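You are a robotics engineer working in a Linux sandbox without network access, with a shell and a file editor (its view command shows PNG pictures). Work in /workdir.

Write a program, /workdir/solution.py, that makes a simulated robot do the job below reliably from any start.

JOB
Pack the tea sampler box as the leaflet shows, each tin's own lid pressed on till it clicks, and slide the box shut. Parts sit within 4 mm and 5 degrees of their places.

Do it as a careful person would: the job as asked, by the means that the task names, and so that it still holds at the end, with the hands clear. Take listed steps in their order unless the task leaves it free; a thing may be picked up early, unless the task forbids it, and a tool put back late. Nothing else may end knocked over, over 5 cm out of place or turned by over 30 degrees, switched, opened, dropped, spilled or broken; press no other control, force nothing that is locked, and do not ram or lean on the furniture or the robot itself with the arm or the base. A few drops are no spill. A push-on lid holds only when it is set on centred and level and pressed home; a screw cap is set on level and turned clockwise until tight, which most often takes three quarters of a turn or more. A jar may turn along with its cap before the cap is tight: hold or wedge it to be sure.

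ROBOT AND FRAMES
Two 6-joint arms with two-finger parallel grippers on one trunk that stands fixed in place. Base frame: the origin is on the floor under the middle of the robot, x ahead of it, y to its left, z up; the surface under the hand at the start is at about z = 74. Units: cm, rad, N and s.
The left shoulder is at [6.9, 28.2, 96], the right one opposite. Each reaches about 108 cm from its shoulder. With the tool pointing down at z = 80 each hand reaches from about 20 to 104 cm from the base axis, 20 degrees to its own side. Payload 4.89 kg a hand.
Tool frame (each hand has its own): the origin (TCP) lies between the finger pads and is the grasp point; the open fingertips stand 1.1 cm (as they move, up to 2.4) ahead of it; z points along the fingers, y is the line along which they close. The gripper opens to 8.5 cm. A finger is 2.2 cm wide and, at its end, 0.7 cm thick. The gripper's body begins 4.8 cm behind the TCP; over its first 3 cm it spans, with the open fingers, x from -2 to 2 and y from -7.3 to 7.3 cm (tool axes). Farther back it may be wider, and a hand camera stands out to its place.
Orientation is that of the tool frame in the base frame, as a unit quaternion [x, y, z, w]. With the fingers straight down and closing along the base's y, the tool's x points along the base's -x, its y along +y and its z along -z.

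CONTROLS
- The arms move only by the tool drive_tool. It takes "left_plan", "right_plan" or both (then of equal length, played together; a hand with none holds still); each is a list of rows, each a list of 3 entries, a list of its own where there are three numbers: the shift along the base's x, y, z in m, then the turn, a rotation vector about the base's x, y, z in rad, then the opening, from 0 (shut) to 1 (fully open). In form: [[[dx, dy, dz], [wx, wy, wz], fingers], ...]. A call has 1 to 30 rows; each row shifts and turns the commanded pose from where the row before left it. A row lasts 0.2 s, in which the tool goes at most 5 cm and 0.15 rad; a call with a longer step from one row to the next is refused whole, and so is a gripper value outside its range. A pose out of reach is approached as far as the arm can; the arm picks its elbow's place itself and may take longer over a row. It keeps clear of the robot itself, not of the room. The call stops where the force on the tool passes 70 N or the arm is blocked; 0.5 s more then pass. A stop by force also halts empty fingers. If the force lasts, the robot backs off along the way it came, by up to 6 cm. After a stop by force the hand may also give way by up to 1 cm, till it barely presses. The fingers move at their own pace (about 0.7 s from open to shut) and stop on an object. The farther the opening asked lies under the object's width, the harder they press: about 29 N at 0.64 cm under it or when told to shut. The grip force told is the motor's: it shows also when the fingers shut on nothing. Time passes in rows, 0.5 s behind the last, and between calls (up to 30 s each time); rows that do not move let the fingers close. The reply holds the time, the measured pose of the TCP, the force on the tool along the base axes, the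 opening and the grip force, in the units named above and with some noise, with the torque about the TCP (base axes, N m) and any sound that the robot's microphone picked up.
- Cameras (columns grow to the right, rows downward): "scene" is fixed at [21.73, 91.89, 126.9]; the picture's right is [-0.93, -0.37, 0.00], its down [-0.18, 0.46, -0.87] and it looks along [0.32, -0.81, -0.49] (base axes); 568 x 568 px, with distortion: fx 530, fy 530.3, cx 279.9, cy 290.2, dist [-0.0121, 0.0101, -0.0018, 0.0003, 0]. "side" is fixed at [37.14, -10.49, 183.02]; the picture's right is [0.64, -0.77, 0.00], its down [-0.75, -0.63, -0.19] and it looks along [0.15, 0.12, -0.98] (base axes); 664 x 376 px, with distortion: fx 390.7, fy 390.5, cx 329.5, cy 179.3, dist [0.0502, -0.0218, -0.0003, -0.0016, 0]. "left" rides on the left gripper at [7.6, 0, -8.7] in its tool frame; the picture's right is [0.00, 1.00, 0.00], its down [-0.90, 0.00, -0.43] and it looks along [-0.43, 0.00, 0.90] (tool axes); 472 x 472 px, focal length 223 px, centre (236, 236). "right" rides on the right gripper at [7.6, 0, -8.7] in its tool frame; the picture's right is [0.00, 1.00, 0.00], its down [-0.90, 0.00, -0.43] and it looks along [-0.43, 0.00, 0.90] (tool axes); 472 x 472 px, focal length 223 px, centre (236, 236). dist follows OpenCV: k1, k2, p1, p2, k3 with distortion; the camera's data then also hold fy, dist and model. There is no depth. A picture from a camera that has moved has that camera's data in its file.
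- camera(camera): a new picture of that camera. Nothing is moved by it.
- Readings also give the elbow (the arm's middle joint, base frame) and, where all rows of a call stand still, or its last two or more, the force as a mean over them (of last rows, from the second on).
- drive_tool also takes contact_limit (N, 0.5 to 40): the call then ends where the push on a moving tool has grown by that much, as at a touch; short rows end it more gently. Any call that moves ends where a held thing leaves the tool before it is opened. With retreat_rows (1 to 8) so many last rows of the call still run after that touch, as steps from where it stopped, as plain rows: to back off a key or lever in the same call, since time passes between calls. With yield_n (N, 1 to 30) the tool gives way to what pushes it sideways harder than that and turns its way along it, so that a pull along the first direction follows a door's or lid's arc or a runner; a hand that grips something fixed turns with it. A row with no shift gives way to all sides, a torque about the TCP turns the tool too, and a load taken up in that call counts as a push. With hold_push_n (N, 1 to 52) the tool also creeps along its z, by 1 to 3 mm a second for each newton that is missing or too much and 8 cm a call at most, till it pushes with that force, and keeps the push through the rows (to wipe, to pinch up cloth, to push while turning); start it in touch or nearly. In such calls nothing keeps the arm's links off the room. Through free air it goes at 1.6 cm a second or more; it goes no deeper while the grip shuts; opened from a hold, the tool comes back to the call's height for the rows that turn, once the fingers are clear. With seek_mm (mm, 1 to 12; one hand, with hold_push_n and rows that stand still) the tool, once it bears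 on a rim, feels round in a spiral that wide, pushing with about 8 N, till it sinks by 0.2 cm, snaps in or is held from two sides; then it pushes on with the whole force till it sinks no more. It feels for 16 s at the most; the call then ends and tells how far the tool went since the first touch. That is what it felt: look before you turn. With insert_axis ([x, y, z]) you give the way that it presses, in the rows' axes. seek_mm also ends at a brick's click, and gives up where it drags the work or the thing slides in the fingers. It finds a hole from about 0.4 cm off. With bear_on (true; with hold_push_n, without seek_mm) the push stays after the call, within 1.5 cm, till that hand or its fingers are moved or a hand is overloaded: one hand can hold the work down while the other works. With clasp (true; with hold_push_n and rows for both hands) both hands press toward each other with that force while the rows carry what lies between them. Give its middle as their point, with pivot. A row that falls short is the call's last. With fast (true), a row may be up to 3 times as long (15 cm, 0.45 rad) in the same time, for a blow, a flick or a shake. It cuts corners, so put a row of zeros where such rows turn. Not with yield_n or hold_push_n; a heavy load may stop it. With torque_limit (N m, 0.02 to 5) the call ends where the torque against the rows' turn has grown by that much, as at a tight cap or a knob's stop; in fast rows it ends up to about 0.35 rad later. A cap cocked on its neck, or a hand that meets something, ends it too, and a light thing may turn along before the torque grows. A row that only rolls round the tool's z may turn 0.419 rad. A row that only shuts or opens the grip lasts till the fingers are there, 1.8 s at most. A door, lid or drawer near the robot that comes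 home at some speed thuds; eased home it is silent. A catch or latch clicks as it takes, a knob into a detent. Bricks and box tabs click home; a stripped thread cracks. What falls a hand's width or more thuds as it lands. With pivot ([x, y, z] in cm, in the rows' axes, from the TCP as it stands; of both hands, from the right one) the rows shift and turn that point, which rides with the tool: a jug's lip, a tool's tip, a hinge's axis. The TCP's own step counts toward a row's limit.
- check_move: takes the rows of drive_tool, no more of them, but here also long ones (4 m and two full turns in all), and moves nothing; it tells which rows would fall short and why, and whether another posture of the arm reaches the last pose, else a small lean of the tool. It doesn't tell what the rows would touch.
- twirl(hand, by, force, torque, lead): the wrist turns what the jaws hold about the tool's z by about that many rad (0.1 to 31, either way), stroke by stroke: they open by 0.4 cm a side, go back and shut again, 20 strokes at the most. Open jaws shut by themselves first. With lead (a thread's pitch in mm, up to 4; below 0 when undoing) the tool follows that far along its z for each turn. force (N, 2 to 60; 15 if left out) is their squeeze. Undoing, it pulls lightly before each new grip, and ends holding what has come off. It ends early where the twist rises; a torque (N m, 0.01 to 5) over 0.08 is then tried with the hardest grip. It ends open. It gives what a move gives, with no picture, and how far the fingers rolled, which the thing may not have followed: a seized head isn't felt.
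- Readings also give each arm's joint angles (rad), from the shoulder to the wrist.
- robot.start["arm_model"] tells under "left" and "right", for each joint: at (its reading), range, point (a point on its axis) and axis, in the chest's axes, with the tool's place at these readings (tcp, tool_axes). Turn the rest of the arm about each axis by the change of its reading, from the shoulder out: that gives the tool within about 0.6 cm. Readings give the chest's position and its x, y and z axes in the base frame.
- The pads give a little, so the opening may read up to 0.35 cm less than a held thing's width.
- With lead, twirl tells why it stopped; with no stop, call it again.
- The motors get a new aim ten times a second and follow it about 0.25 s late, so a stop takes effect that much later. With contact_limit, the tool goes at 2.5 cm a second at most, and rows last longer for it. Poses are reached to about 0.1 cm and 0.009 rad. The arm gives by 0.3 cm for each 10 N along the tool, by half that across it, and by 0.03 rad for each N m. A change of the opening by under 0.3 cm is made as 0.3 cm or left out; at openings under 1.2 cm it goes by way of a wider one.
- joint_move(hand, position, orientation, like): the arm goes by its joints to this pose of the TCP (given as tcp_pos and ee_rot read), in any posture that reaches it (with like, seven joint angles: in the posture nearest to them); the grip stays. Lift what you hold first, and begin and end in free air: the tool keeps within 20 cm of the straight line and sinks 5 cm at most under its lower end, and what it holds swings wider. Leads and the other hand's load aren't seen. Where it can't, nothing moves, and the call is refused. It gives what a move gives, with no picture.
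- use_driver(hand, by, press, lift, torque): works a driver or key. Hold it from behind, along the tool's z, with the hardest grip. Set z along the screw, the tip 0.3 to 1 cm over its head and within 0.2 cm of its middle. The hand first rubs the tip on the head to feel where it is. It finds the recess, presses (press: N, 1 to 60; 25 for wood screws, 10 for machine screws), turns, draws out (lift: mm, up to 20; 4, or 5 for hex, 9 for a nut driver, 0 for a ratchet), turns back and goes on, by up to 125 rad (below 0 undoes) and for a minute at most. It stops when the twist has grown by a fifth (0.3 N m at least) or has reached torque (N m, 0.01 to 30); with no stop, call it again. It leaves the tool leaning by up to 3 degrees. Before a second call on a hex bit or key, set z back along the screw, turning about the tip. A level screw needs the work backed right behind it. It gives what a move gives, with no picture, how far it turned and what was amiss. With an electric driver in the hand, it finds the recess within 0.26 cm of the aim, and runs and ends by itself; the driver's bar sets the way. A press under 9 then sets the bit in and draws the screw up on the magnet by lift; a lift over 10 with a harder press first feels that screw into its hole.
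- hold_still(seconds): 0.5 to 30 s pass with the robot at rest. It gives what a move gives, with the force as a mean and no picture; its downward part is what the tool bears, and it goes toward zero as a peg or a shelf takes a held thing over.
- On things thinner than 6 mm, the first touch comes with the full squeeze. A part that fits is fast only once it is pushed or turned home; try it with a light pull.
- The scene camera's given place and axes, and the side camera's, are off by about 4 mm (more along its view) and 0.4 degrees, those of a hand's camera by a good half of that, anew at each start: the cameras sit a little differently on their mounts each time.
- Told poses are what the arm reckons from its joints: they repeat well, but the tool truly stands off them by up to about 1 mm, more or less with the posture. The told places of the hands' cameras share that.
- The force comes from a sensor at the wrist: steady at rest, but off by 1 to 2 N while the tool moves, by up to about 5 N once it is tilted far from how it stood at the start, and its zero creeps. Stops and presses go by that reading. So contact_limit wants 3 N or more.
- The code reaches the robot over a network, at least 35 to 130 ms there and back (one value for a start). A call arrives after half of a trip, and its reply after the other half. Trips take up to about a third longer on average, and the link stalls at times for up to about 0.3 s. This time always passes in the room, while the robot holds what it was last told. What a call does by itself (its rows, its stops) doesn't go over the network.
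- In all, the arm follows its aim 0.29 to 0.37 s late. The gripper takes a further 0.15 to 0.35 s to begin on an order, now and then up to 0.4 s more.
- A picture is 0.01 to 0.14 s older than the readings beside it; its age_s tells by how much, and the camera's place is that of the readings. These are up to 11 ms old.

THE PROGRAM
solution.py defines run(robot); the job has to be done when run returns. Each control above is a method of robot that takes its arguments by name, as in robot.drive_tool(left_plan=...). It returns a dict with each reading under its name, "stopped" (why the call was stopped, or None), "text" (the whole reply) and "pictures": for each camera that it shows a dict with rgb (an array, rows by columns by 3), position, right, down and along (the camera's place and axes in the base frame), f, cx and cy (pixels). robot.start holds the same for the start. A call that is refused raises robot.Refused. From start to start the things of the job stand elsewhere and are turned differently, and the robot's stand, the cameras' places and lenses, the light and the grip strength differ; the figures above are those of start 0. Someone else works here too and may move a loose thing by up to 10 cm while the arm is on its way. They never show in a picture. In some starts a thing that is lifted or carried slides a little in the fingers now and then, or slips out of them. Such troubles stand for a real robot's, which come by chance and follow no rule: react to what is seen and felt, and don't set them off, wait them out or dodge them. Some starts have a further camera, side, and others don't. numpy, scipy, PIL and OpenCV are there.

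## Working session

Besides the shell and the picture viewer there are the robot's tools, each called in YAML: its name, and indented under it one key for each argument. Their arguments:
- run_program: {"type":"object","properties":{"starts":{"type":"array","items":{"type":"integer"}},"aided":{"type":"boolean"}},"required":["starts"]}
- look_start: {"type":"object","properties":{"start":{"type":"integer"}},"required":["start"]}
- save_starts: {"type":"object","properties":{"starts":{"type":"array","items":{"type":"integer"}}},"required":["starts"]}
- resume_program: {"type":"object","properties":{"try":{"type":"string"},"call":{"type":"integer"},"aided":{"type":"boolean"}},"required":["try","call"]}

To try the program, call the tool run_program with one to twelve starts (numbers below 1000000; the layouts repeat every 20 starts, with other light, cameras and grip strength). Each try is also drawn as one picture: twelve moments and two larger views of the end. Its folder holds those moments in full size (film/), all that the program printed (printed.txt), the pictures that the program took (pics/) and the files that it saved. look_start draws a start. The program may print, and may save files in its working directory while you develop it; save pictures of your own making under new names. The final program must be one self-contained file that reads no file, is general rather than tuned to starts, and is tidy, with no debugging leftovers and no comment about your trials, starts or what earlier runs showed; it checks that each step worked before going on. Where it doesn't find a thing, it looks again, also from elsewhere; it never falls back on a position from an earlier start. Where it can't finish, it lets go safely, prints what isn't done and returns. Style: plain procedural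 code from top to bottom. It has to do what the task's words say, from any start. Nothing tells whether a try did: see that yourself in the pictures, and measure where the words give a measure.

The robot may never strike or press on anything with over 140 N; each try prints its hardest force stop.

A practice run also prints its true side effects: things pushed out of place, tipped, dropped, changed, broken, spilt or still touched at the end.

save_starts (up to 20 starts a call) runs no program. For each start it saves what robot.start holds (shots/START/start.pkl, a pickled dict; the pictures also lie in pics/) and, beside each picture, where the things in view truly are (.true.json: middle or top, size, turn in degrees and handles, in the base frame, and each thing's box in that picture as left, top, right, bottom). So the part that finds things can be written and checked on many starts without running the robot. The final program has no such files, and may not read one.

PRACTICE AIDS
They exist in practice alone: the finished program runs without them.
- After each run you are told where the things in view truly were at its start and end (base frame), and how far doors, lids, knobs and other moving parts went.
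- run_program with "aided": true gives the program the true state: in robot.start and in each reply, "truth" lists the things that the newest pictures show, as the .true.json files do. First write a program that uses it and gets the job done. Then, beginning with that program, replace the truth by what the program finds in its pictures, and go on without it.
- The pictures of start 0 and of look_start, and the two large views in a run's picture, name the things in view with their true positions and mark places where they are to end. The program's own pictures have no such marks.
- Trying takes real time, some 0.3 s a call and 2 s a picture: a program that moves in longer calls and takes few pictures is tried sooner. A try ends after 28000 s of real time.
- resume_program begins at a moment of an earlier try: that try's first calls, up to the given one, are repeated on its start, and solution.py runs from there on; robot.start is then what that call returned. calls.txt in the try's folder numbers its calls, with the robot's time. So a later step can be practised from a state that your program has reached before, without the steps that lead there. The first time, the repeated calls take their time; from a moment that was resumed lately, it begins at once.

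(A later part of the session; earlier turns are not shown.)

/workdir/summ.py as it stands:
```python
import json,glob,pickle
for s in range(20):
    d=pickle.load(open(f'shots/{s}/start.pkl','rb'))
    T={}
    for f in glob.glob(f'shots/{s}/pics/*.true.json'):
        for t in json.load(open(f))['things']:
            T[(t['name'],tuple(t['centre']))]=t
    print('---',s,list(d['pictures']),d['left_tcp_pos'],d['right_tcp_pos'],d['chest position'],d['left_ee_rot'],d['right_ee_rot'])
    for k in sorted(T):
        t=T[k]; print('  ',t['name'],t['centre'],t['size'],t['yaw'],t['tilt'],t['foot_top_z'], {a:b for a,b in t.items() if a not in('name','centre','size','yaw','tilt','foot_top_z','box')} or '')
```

View /workdir/v/scenes0.png

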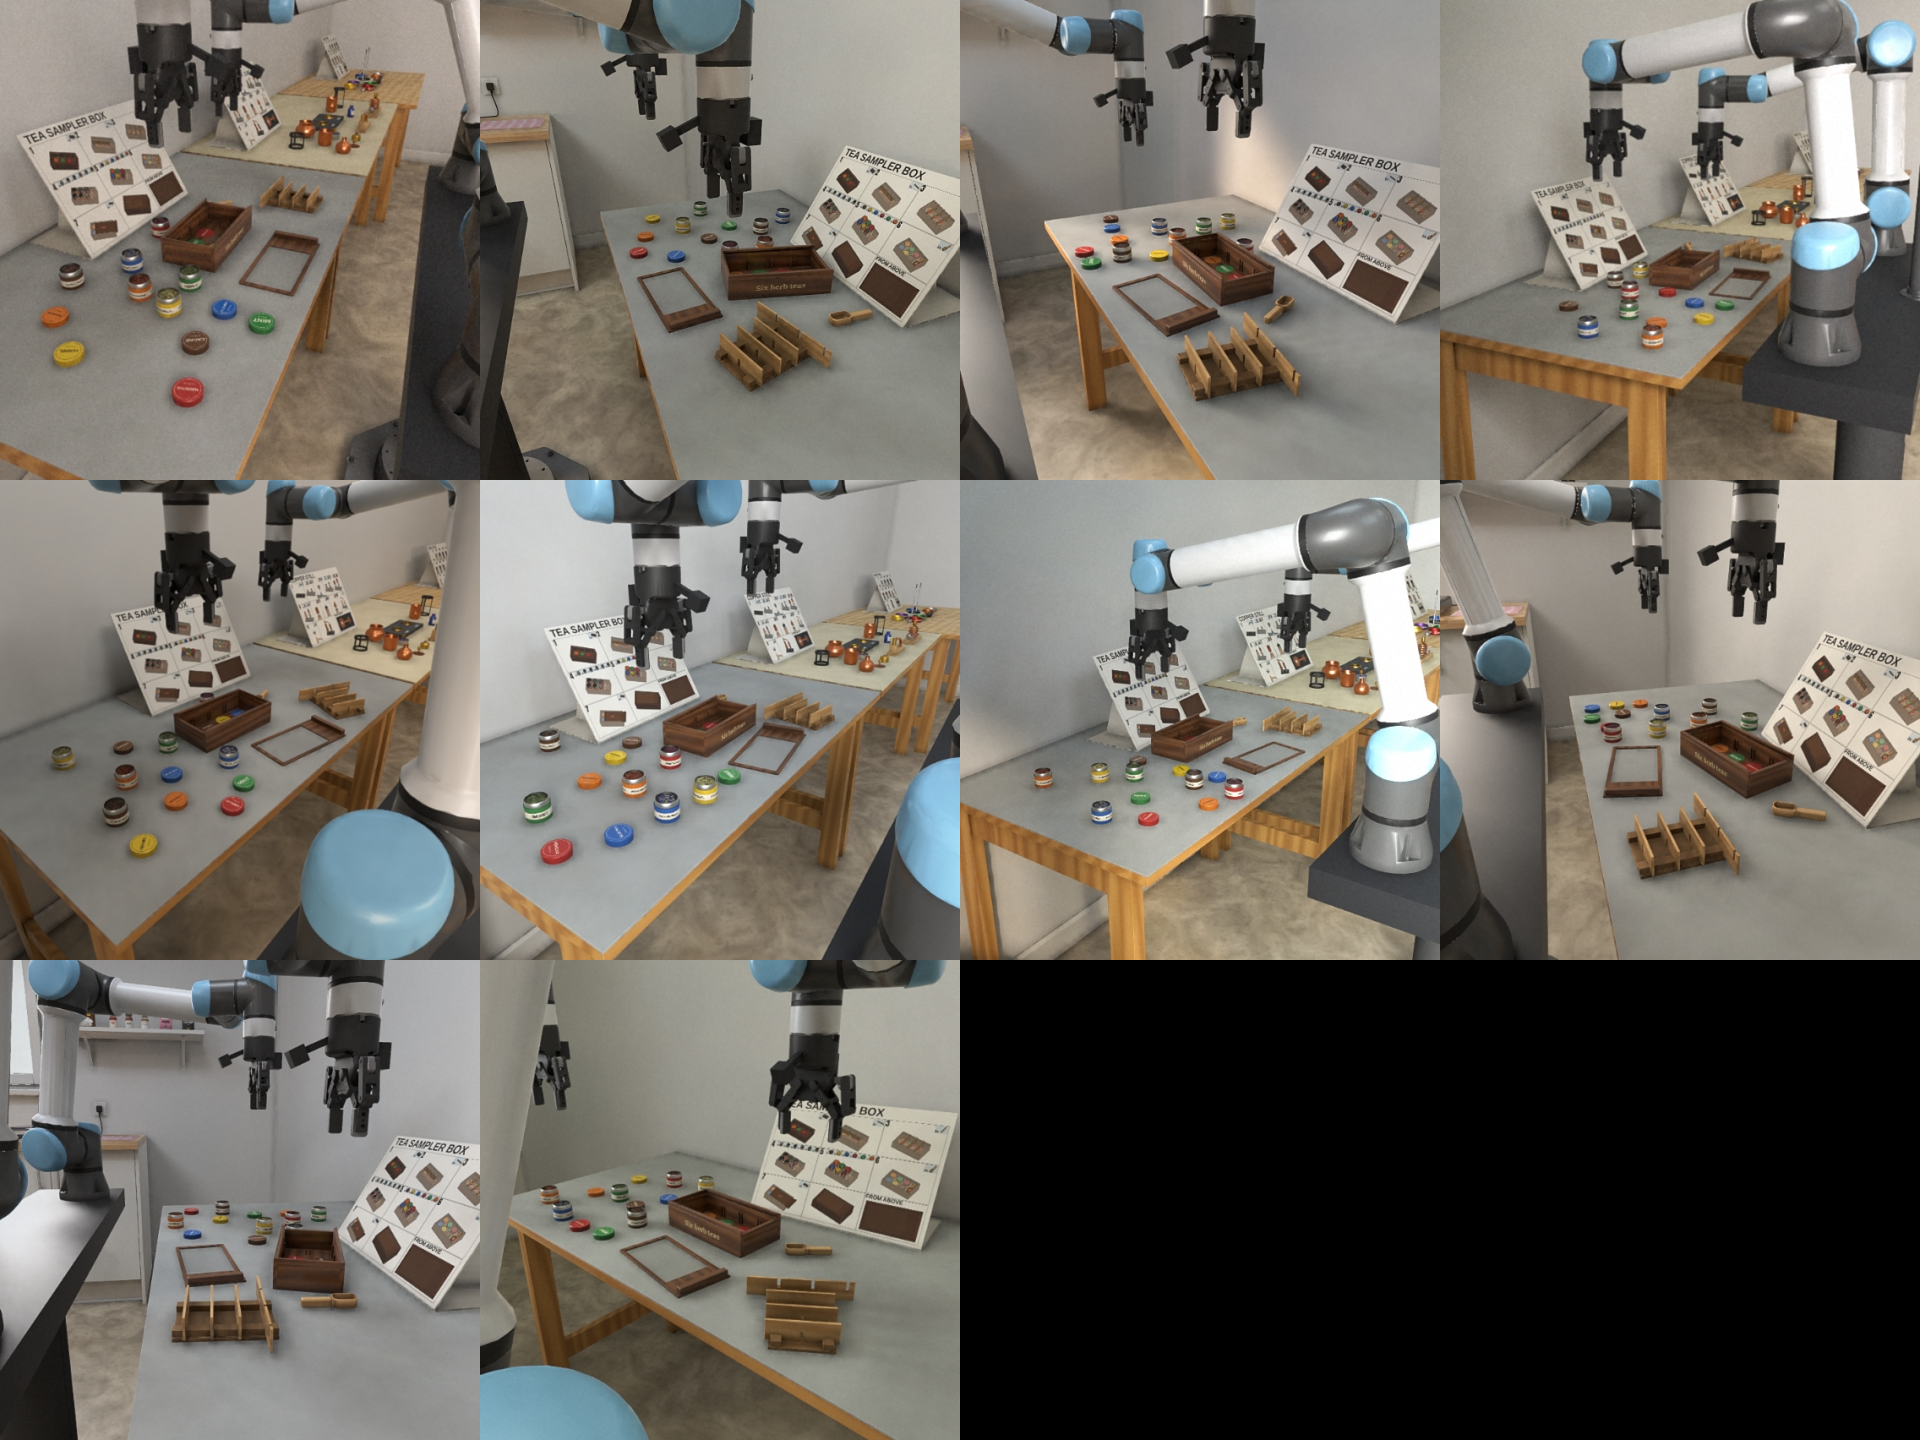

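View /workdir/v/scenes1.png

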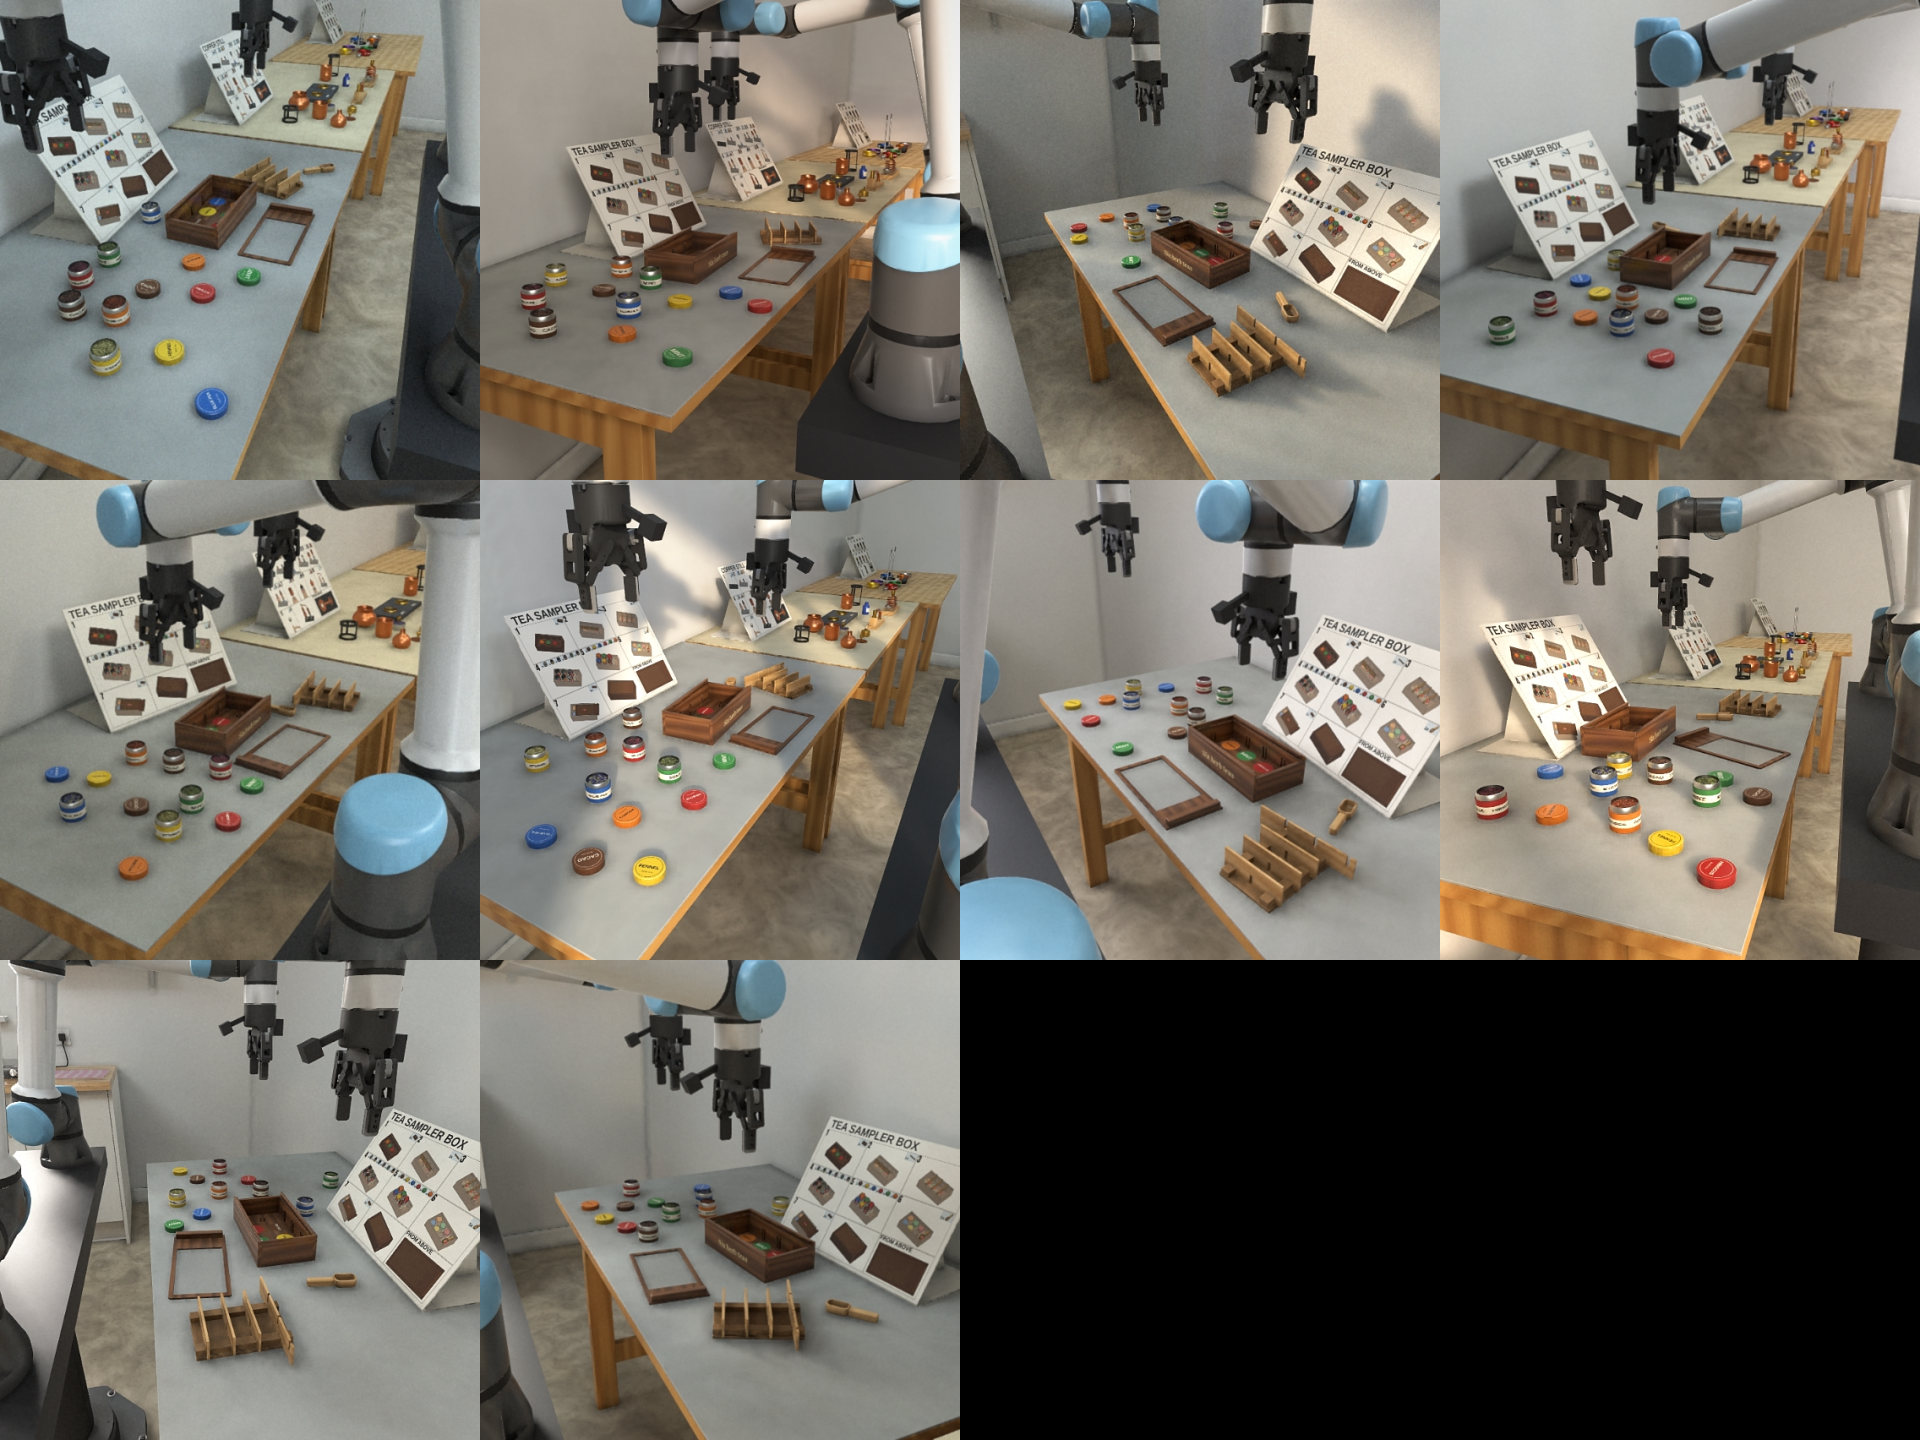

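```bash
cd /workdir; python3 summ.py | grep -E "^---|box|sliding|long|scoop" | cut -c1-110 | awk '{print}' | sed 's/\[2[0-9.]*, 1[0-9., ]*\]//; s/\[18.3, 0.4, 3.6\]//; s/\[2.6, 9.6, 1.8\]//; s/ 0 \[74.*//' | paste - - - - - | sed 's/\s\+/ /g' | tail -12;  python3 summ.py | grep -v "^---" | awk '{$1=$1};1' | sed -E 's/^([a-z ]+) \[[^]]*\] (\[[^]]*\]).*/\1 \2/' | sort | uniq -c
```

```text
--- 8 ['scene', 'right', 'left', 'side'] [54.82, 11.44, 107.86] [60.57, -29.67, 104.22] [-0.01, -0.0, 96.0] [0 caddy scoop [60.2, -28.0, 74.9] 85.0 long divider [47.9, -32.2, 76.4] -95.0 sampler box [61.9, -11.0, 77.1] 72.0 sliding lid [40.9, -5.3, 74.9] -85.0
--- 9 ['scene', 'right', 'left', 'side'] [50.29, 35.33, 103.57] [67.13, -17.88, 102.28] [0.01, -0.02, 96.02] [ caddy scoop [77.0, -13.7, 74.9] -141.0 long divider [61.3, -21.7, 76.4] -55.0 sampler box [73.2, 6.8, 77.1] -94.0 sliding lid [55.4, 4.5, 74.9] -100.0
--- 10 ['scene', 'right', 'left', 'side'] [67.87, 42.76, 107.76] [59.22, -18.31, 104.84] [-0.02, -0.0, 96.0] [ caddy scoop [44.4, -33.4, 74.9] -52.0 long divider [60.6, -21.4, 76.4] -106.0 sampler box [61.7, 3.1, 77.1] 88.0 sliding lid [45.4, 4.0, 74.9] -90.0
--- 11 ['scene', 'right', 'left', 'side'] [54.63, 12.62, 103.72] [68.2, -37.37, 106.3] [-0.01, 0.0, 95.99] [-0 caddy scoop [65.9, -26.6, 74.9] 100.0 long divider [54.4, -36.4, 76.4] -64.0 sampler box [61.8, -6.8, 77.1] -88.0 sliding lid [43.4, -14.5, 74.9] -88.0
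--- 12 ['scene', 'right', 'left', 'side'] [63.21, 32.17, 104.62] [64.02, -21.38, 109.61] [0.0, 0.01, 96.0] [0. caddy scoop [66.4, -25.5, 74.9] -23.0 long divider [55.5, -33.1, 76.4] -89.0 sampler box [61.4, 1.6, 77.1] -81.0 sliding lid [44.6, -11.4, 74.9] -85.0
--- 13 ['scene', 'right', 'left', 'side'] [61.88, 29.04, 99.39] [52.59, -19.41, 106.69] [0.0, 0.0, 95.99] [-0. caddy scoop [81.1, -18.6, 74.9] 69.0 long divider [65.5, -26.2, 76.4] -89.0 sampler box [70.5, 5.3, 77.1] -92.0 sliding lid [53.2, 1.4, 74.9] -89.0
--- 14 ['scene', 'right', 'left', 'side'] [52.89, 18.52, 104.43] [52.82, -18.68, 109.36] [0.02, -0.01, 96.0] [ caddy scoop [56.4, -26.7, 74.9] -87.0 long divider [55.0, -39.0, 76.4] -81.0 sampler box [61.6, -10.9, 77.1] -85.0 sliding lid [45.6, -10.0, 74.9] 88.0
--- 15 ['scene', 'right', 'left', 'side'] [60.3, 24.39, 109.94] [55.39, -23.32, 100.43] [-0.01, 0.01, 95.99] [ caddy scoop [70.7, -33.0, 74.9] 14.0 long divider [63.6, -42.5, 76.4] -105.0 sampler box [65.0, -12.0, 77.1] -86.0 sliding lid [49.2, -15.3, 74.9] 87.0
--- 16 ['scene', 'right', 'left', 'side'] [54.3, 49.25, 109.1] [55.77, -5.04, 99.86] [-0.01, -0.01, 96.01] [0. caddy scoop [63.6, -20.6, 74.9] 113.0 long divider [52.2, -22.7, 76.4] -81.0 sampler box [60.1, 3.7, 77.1] -90.0 sliding lid [42.0, 5.0, 74.9] -90.0
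--- 17 ['scene', 'right', 'left', 'side'] [58.07, 29.04, 108.91] [58.32, -12.86, 99.24] [-0.0, 0.01, 95.99] [0 caddy scoop [48.9, -18.7, 74.9] -74.0 long divider [47.8, -31.8, 76.4] -95.0 sampler box [61.4, 5.9, 77.1] -89.0 sliding lid [39.4, 3.5, 74.9] -23.0
--- 18 ['scene', 'right', 'left', 'side'] [58.88, 15.32, 108.45] [62.03, -30.73, 107.62] [-0.01, 0.02, 95.99] caddy scoop [63.7, -26.2, 74.9] 81.0 long divider [49.4, -35.4, 76.4] -90.0 sampler box [57.3, -5.9, 77.1] 91.0 sliding lid [39.5, -13.9, 74.9] 83.0
--- 19 ['scene', 'right', 'left', 'side'] [57.69, 28.26, 108.44] [53.4, -17.06, 105.73] [-0.02, -0.01, 96.0] [ caddy scoop [70.8, -29.4, 74.9] -144.0 long divider [59.5, -27.4, 76.4] -115.0 sampler box [67.3, 0.5, 77.1] -83.0 sliding lid [46.1, 0.1, 74.9] -97.0
     20 blue pea tin [4.6, 4.6, 3.9]
     20 cacao tin [4.6, 4.6, 3.9]
     20 caddy scoop [2.6, 9.6, 1.8]
     20 fennel tin [4.6, 4.6, 3.9]
     20 hibiscus lid [4.9, 4.8, 1.2]
     20 hibiscus tin [4.6, 4.6, 3.9]
     20 long divider [18.3, 0.4, 3.6]
     20 mint lid [4.9, 4.8, 1.2]
     20 mint tin [4.6, 4.6, 3.9]
     20 rooibos lid [4.9, 4.8, 1.2]
     20 rooibos tin [4.6, 4.6, 3.9]
     20 sampler box [23.4, 12.8, 6.2]
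     60 short divider [11.1, 0.4, 3.6]
     20 sliding lid [23.0, 11.8, 1.8]
```

```bash
cd /workdir; cat > lib0.py <<'E'
import numpy as np, cv2, pickle
from scipy.spatial.transform import Rotation as Rot
S={}
def note(r):
    S['r']=r; return r
def pose(h):
    r=S['r']; return np.array(r[h+'_tcp_pos'],float), Rot.from_quat(r[h+'_ee_rot']).as_matrix()
def down(yaw=0.,pitch=0.,roll=0.):
    # yaw about z (deg); pitch>0 tips the fingers away from the camera side (forward at yaw 0)
    return (Rot.from_euler('z',yaw,degrees=True)*Rot.from_euler('y',-pitch,degrees=True)*Rot.from_euler('x',roll,degrees=True)*Rot.from_quat([0,1,0,0])).as_matrix()
def go(robot,h,p,R,g,step=4.5,**kw):
    p0,R0=pose(h)
    d=np.array(p,float)-p0; w=Rot.from_matrix(R@R0.T).as_rotvec()
    n=int(max(1,np.ceil(np.linalg.norm(d)/step),np.ceil(np.linalg.norm(w)/0.14)))
    rows=[[list(d/n/100),list(w/n),g] for i in range(n)]
    for i in range(0,n,30):
        r=note(robot.drive_tool(**{h+'_plan':rows[i:i+30]},**kw))
        if r['stopped']: print('stopped',r['stopped']); break
    return r
def snap(robot,h,name):
    r=robot.camera(camera=h); p=r['pictures'][h]
    pickle.dump((p,{k:v for k,v in S['r'].items() if k!='pictures' and k!='truth'},r.get('truth')),open(name+'.pkl','wb'))
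    cv2.imwrite(name+'.png',p['rgb'][:,:,::-1]); return p
def look(robot,h,target,dist,yaw,pitch,name,row=140,g=1):
    R=down(yaw,pitch)
    al=R@np.array([-0.4306,0,0.9025]); dn=R@np.array([-0.9025,0,-0.4306])
    ray=al+dn*(row-236)/223.4; ray/=np.linalg.norm(ray)
    c=np.array(target,float)-ray*dist
    go(robot,h,c-R@np.array([7.6,0,-8.7]),R,g)
    return snap(robot,h,name)
E
cat lib0.py > solution.py; cat >> solution.py <<'E'
def run(robot):
    note(robot.start)
    print(robot.start['truth'])
    go(robot,'left',[50,40,110],down(),1)
    r=go(robot,'right',[60,-10,105],down(),1)
    print(r['text']); print(r.keys())
    look(robot,'right',[90,0,86],28,0,55,'leaf_all')
    i=0
    for z,x in((93,95),(86,90),(79,85.5)):
        for y in (11,0,-11):
            look(robot,'right',[x,y,z],17,0,50,'leaf%d'%i); i+=1
    go(robot,'right',[60,0,105],down(),1)
    look(robot,'right',[62.8,6.7,76],22,0,0,'box_top')
    look(robot,'right',[62.8,12,76],20,90,15,'box_a')
    look(robot,'right',[62.8,-3,78],17,90,30,'box_b')
    look(robot,'right',[62.8,0,78],20,0,30,'box_c')
    go(robot,'right',[60,0,100],down(),1)
    look(robot,'right',[62.8,0,78],20,-90,20,'box_d')
    go(robot,'right',[50,0,100],down(),1)
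    look(robot,'right',[44.1,8.8,75],22,0,0,'lid_top')
    look(robot,'right',[44.1,-2,75],16,0,30,'lid_a')
    look(robot,'right',[44.1,-2,75],17,90,30,'lid_b')
    go(robot,'right',[50,-20,100],down(),1)
    look(robot,'right',[51,-24,76],20,0,0,'rack_top')
    look(robot,'right',[51,-24,76],20,0,35,'rack_a')
    look(robot,'right',[51,-24,76],20,90,35,'rack_b')
    go(robot,'right',[60,-20,100],down(),1)
    look(robot,'right',[69.8,-12.2,75],17,0,0,'scoop_top')
    look(robot,'right',[69.8,-12.2,75],17,45,30,'scoop_a')
    go(robot,'right',[50,-30,105],down(),1)
    look(robot,'left',[58.8,30,76],18,0,0,'tin_top')
    look(robot,'left',[58.8,30,76],17,0,40,'tin_a')
    look(robot,'left',[46,50,75],16,0,35,'cap_a')
E
```

```text
(no output)
```

run_program:
  starts: [0]
  aided: true

```text
start 0: the program ran to its end; ended at 74 s after 60 calls; force stops 0; side effects: none; picture: runs/002_start0/film.png
truly, at the start (base frame, cm): sampler box middle [62.8, 6.7, 77.1], turned -89.0 degrees; long divider middle [57.3, -24.5, 76.4], turned -92.0 degrees; short divider middle [45.3, -23.9, 76.4], turned -92.0 degrees; short divider middle [49.3, -24.1, 76.4], turned -92.0 degrees; short divider middle [53.3, -24.2, 76.4], turned -92.0 degrees; rooibos tin middle [66.4, 31.2, 75.9], turned -167.0 degrees; mint tin middle [58.8, 24.6, 75.9], turned 95.0 degrees; hibiscus tin middle [76.0, 7.2, 75.9], turned 117.0 degrees; blue pea tin middle [73.5, 23.3, 75.9], turned -38.0 degrees; fennel tin middle [58.8, 33.3, 75.9], turned -58.0 degrees; cacao tin middle [81.4, 33.3, 75.9], turned -127.0 degrees; caddy scoop middle [69.8, -12.2, 74.9], turned 135.0 degrees; sliding lid middle [44.1, 8.8, 74.9], turned -90.0 degrees; rooibos lid middle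 [76.7, 43.8, 74.6], turned 2.0 degrees; mint lid middle [41.2, 31.0, 74.6], turned 12.0 degrees; hibiscus lid middle [46.0, 50.3, 74.6], turned 15.0 degrees
truly, at the end (base frame, cm): sampler box middle [62.8, 6.7, 77.1], turned -89.0 degrees; long divider middle [57.3, -24.5, 76.4], turned -92.0 degrees; short divider middle [45.3, -23.9, 76.4], turned -92.0 degrees; short divider middle [49.3, -24.1, 76.4], turned -92.0 degrees; short divider middle [53.3, -24.2, 76.4], turned -92.0 degrees; rooibos tin middle [66.4, 31.2, 75.9], turned -167.0 degrees; mint tin middle [58.8, 24.6, 75.9], turned 95.0 degrees; hibiscus tin middle [76.0, 7.2, 75.9], turned 117.0 degrees; blue pea tin middle [73.5, 23.3, 75.9], turned -38.0 degrees; fennel tin middle [58.8, 33.3, 75.9], turned -58.0 degrees; cacao tin middle [81.4, 33.3, 75.9], turned -127.0 degrees; caddy scoop middle [69.8, -12.2, 74.9], turned 135.0 degrees; sliding lid middle [44.1, 8.8, 74.9], turned -90.0 degrees; rooibos lid middle [76.7, 43.8, 74.6], turned 2.0 degrees; mint lid middle [41.2, 31.0, 74.6], turned 12.0 degrees; hibiscus lid middle [46.0, 50.3, 74.6], turned 15.0 degrees
mint tin', 'centre': [58.8, 24.6, 75.9], 'size': [4.6, 4.6, 3.9], 'yaw': 95.0, 'tilt': 0, 'foot_top_z': [74.0, 77.9]}, {'name': 'hibiscus tin', 'centre': [76.0, 7.2, 75.9], 'size': [4.6, 4.6, 3.9], 'yaw': 117.0, 'tilt': 0, 'foot_top_z': [74.0, 77.9]}, {'name': 'blue pea tin', 'centre': [73.5, 23.3, 75.9], 'size': [4.6, 4.6, 3.9], 'yaw': -38.0, 'tilt': 0, 'foot_top_z': [74.0, 77.9]}, {'name': 'fennel tin', 'centre': [58.8, 33.3, 75.9], 'size': [4.6, 4.6, 3.9], 'yaw': -58.0, 'tilt': 0, 'foot_top_z': [74.0, 77.9]}, {'name': 'cacao tin', 'centre': [81.4, 33.3, 75.9], 'size': [4.6, 4.6, 3.9], 'yaw': -127.0, 'tilt': 0, 'foot_top_z':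 [74.0, 77.9]}, {'name': 'caddy scoop', 'centre': [69.8, -12.2, 74.9], 'size': [2.6, 9.6, 1.8], 'yaw': 135.0, 'tilt': 0, 'foot_top_z': [74.0, 75.8]}, {'name': 'sliding lid', 'centre': [44.1, 8.8, 74.9], 'size': [23.0, 11.8, 1.8], 'yaw': -90.0, 'tilt': 0, 'foot_top_z': [74.0, 75.8]}, {'name': 'rooibos lid', 'centre': [76.7, 43.8, 74.6], 'size': [4.9, 4.8, 1.2], 'yaw': 2.0, 'tilt': 0, 'foot_top_z': [74.0, 75.2]}, {'name': 'mint lid', 'centre': [41.2, 31.0, 74.6], 'size': [4.9, 4.8, 1.2], 'yaw': 12.0, 'tilt': 0, 'foot_top_z': [74.0, 75.2]}, {'name': 'hibiscus lid', 'centre': [46.0, 50.3, 74.6], 'size': [4.9, 4.8, 1.2], 'yaw': 15.0, 'tilt': 0, 'foot_top_z': [74.0, 75.2]}]
clock: 2.6
left_tcp_pos: [50.0, 40.0, 109.96]
left_ee_rot: [0.0, 1.0, 0.0, 0.0]
left_ft_force: [-0.4, -0.4, 0.0]
left_torque: [0.05, -0.06, 0.0]
left_gripper_width: 8.53
left_grip_force: 0.1
left_joint angles: [-0.264, -0.168, 0.0, 1.834, 1.667, 1.571, -0.264]
left_elbow: [-0.58, 39.49, 137.89]
right_tcp_pos: [59.92, -10.0, 105.03]
right_ee_rot: [0.0, 1.0, -0.001, 0.001]
right_ft_force: [0.9, 0.0, -0.4]
right_torque: [0.03, 0.11, -0.02]
right_gripper_width: 8.53
right_grip_force: 0.0
right_joint angles: [0.321, 0.304, 0.0, 1.456, 1.761, 1.573, 0.321]
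right_elbow: [17.8, -37.29, 136.6]
right joints allow a turn about the tool's z of: [2.618, -3.316]
chest position: [-0.01, -0.01, 95.99]
chest axes: [[1.0, 0.0, 0.0], [0.0, 1.0, 0.0], [0.0, 0.0, 1.0]]
dict_keys(['stopped', 'text', 'clock', 'left_tcp_pos', 'left_ee_rot', 'left_ft_force', 'left_torque', 'left_gripper_width', 'left_grip_force', 'left_joint angles', 'left_elbow', 'right_tcp_pos', 'right_ee_rot', 'right_ft_force', 'right_torque', 'right_gripper_width', 'right_grip_force', 'right_joint angles', 'right_elbow', "right joints allow a turn about the tool's z of", 'chest position', 'chest axes', 'truth', 'pictures'])
```

```bash
cd /workdir; ls runs/002_start0 runs/002_start0/* | head -100 | tr '\n' ' '; cat > mont.py <<'E'
import sys,cv2,numpy as np
# mont.py out cols scale x0 y0 x1 y1 files...
out=sys.argv[1]; cols=int(sys.argv[2]); sc=float(sys.argv[3]); x0,y0,x1,y1=map(int,sys.argv[4:8])
ims=[]
for f in sys.argv[8:]:
    i=cv2.imread(f)[y0:y1,x0:x1]
    i=cv2.resize(i,None,fx=sc,fy=sc,interpolation=cv2.INTER_CUBIC if sc>1 else cv2.INTER_AREA)
    cv2.putText(i,f.split('/')[-1][:-4],(3,12),0,0.45,(0,255,255),1)
    ims.append(i)
H=max(i.shape[0] for i in ims);W=max(i.shape[1] for i in ims)
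ims=[cv2.copyMakeBorder(i,0,H-i.shape[0],0,W-i.shape[1],0) for i in ims]
while len(ims)%cols: ims.append(np.zeros_like(ims[0]))
cv2.imwrite(out,np.vstack([np.hstack(ims[i:i+cols]) for i in range(0,len(ims),cols)]))
E
cd runs/002_start0; find . -name 'leaf*png'
```

```text
runs/002_start0/box_a.pkl runs/002_start0/box_a.png runs/002_start0/box_b.pkl runs/002_start0/box_b.png runs/002_start0/box_c.pkl runs/002_start0/box_c.png runs/002_start0/box_d.pkl runs/002_start0/box_d.png runs/002_start0/box_top.pkl runs/002_start0/box_top.png runs/002_start0/calls.txt runs/002_start0/cap_a.pkl runs/002_start0/cap_a.png runs/002_start0/film.png runs/002_start0/leaf0.pkl runs/002_start0/leaf0.png runs/002_start0/leaf1.pkl runs/002_start0/leaf1.png runs/002_start0/leaf2.pkl runs/002_start0/leaf2.png runs/002_start0/leaf3.pkl runs/002_start0/leaf3.png runs/002_start0/leaf4.pkl runs/002_start0/leaf4.png runs/002_start0/leaf5.pkl runs/002_start0/leaf5.png runs/002_start0/leaf6.pkl runs/002_start0/leaf6.png runs/002_start0/leaf7.pkl runs/002_start0/leaf7.png runs/002_start0/leaf8.pkl runs/002_start0/leaf8.png runs/002_start0/leaf_all.pkl runs/002_start0/leaf_all.png runs/002_start0/lid_a.pkl runs/002_start0/lid_a.png runs/002_start0/lid_b.pkl runs/002_start0/lid_b.png runs/002_start0/lid_top.pkl runs/002_start0/lid_top.png runs/002_start0/printed.txt runs/002_start0/rack_a.pkl runs/002_start0/rack_a.png runs/002_start0/rack_b.pkl runs/002_start0/rack_b.png runs/002_start0/rack_top.pkl runs/002_start0/rack_top.png runs/002_start0/scoop_a.pkl runs/002_start0/scoop_a.png runs/002_start0/scoop_top.pkl runs/002_start0/scoop_top.png runs/002_start0/solution.py runs/002_start0/tin_a.pkl runs/002_start0/tin_a.png runs/002_start0/tin_top.pkl runs/002_start0/tin_top.png  runs/002_start0: box_a.pkl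 box_a.png box_b.pkl box_b.png box_c.pkl box_c.png box_d.pkl box_d.png box_top.pkl box_top.png calls.txt cap_a.pkl cap_a.png film film.png leaf0.pkl leaf0.png leaf1.pkl leaf1.png leaf2.pkl leaf2.png leaf3.pkl leaf3.png leaf4.pkl leaf4.png leaf5.pkl leaf5.png leaf6.pkl leaf6.png leaf7.pkl leaf7.png leaf8.pkl leaf8.png leaf_all.pkl leaf_all.png lid_a.pkl lid_a.png lid_b.pkl lid_b.png lid_top.pkl lid_top.png pics ./leaf2.png
./leaf7.png
./leaf1.png
./leaf_all.png
./leaf6.png
./leaf0.png
./leaf4.png
./leaf3.png
./leaf8.png
./leaf5.png
```

```bash
cd /workdir; python3 -c "
import cv2
i=cv2.imread('runs/002_start0/leaf_all.png')[0:330,40:440][::-1,::-1]
cv2.imwrite('v/a.png',cv2.resize(i,None,fx=3,fy=3,interpolation=cv2.INTER_CUBIC))"
```

```text
(no output)
```

View /workdir/v/a.png

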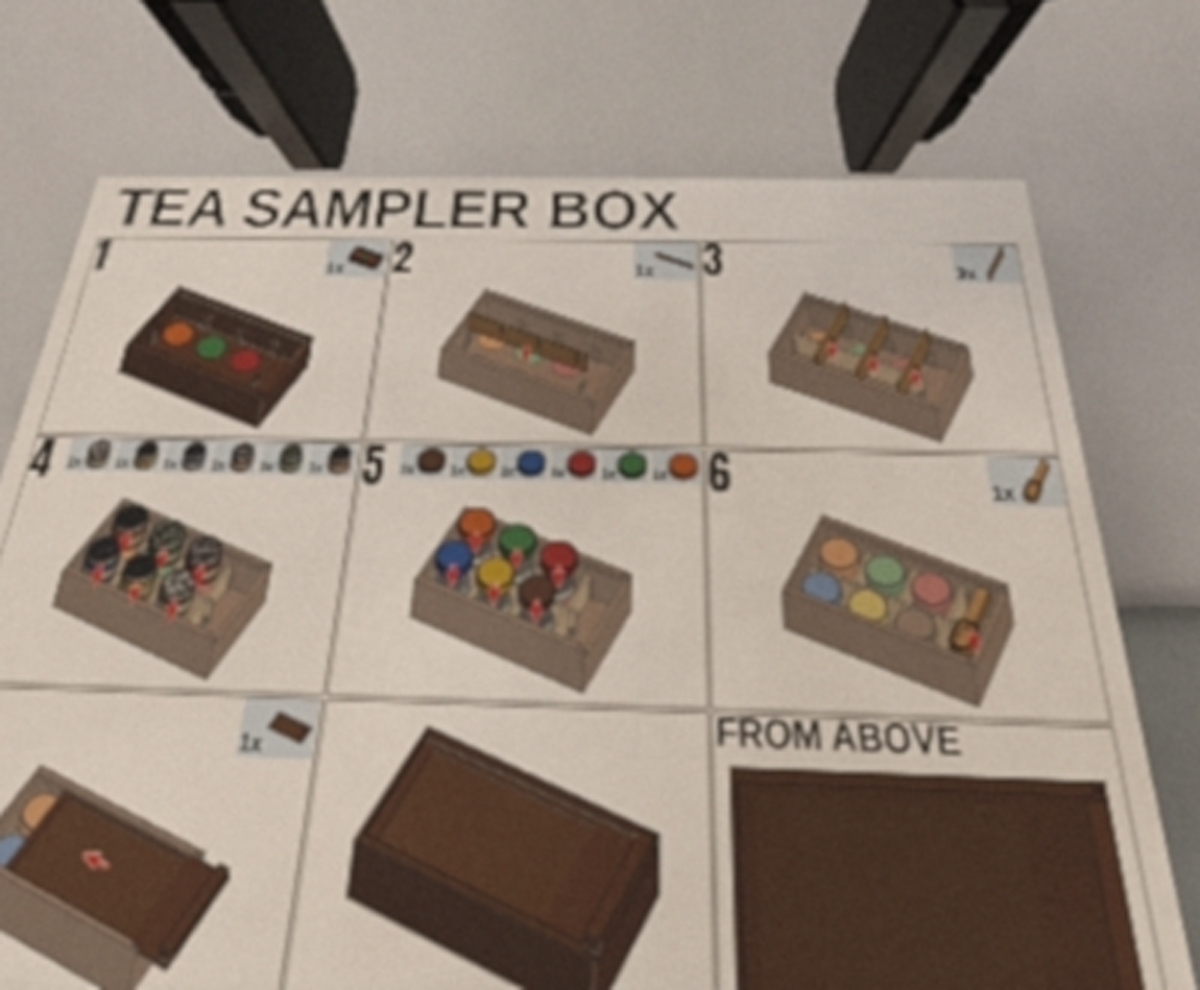

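```bash
cd /workdir; python3 -c "
import cv2,numpy as np
ims=[cv2.imread('runs/002_start0/leaf%d.png'%k)[0:280,96:376][::-1,::-1] for k in range(9)]
ims=[cv2.resize(i,None,fx=1.8,fy=1.8,interpolation=cv2.INTER_CUBIC) for i in ims]
cv2.imwrite('v/a.png',np.vstack([np.hstack(ims[i*3:i*3+3]) for i in range(3)]))"
```

```text
(no output)
```

View /workdir/v/a.png

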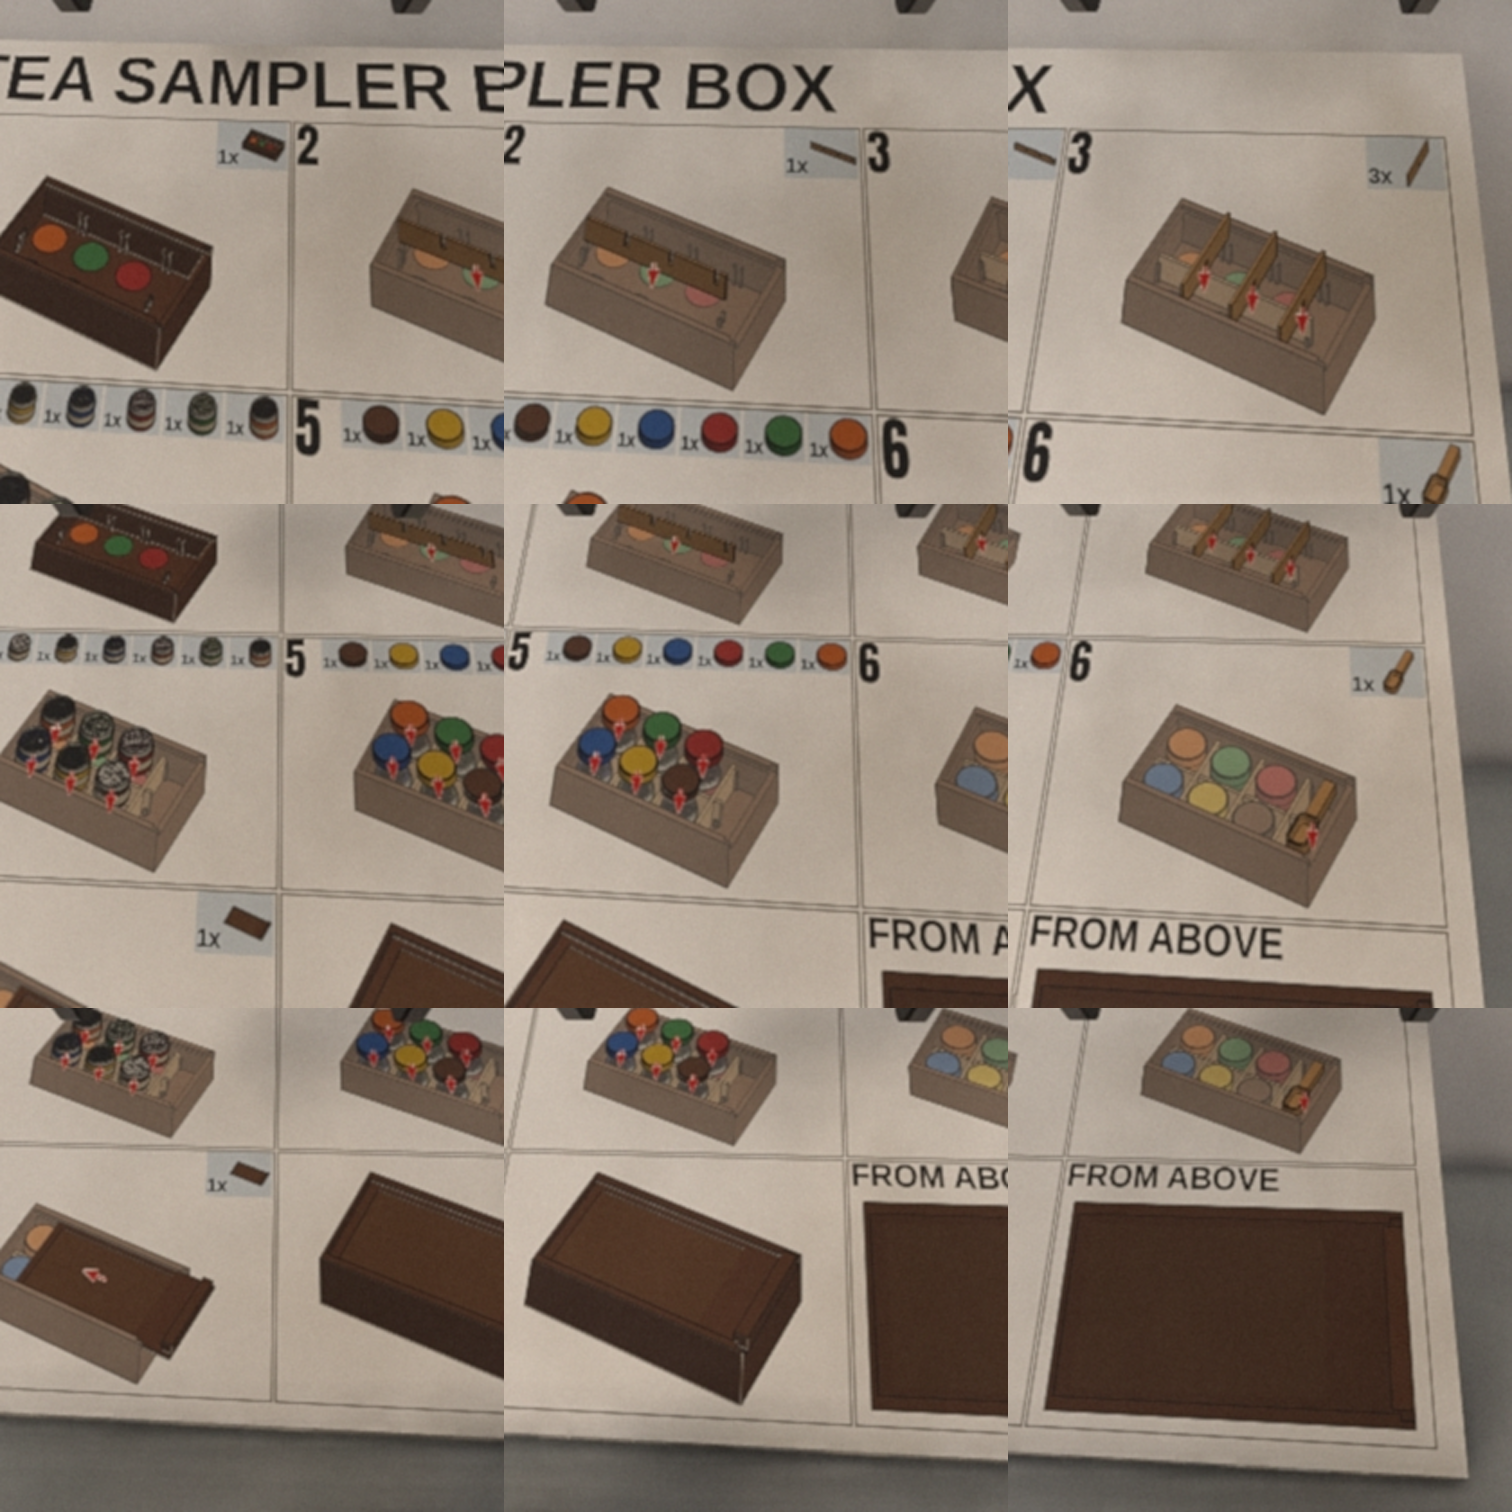

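```bash
cd /workdir; R=runs/002_start0; python3 mont.py v/a.png 2 1.8 0 0 472 300 $R/box_top.png $R/box_a.png $R/box_b.png $R/box_c.png $R/box_d.png $R/lid_top.png; python3 mont.py v/b.png 2 1.8 0 0 472 300 $R/lid_a.png $R/lid_b.png $R/rack_top.png $R/rack_a.png $R/rack_b.png $R/scoop_a.png
```

```text
(no output)
```

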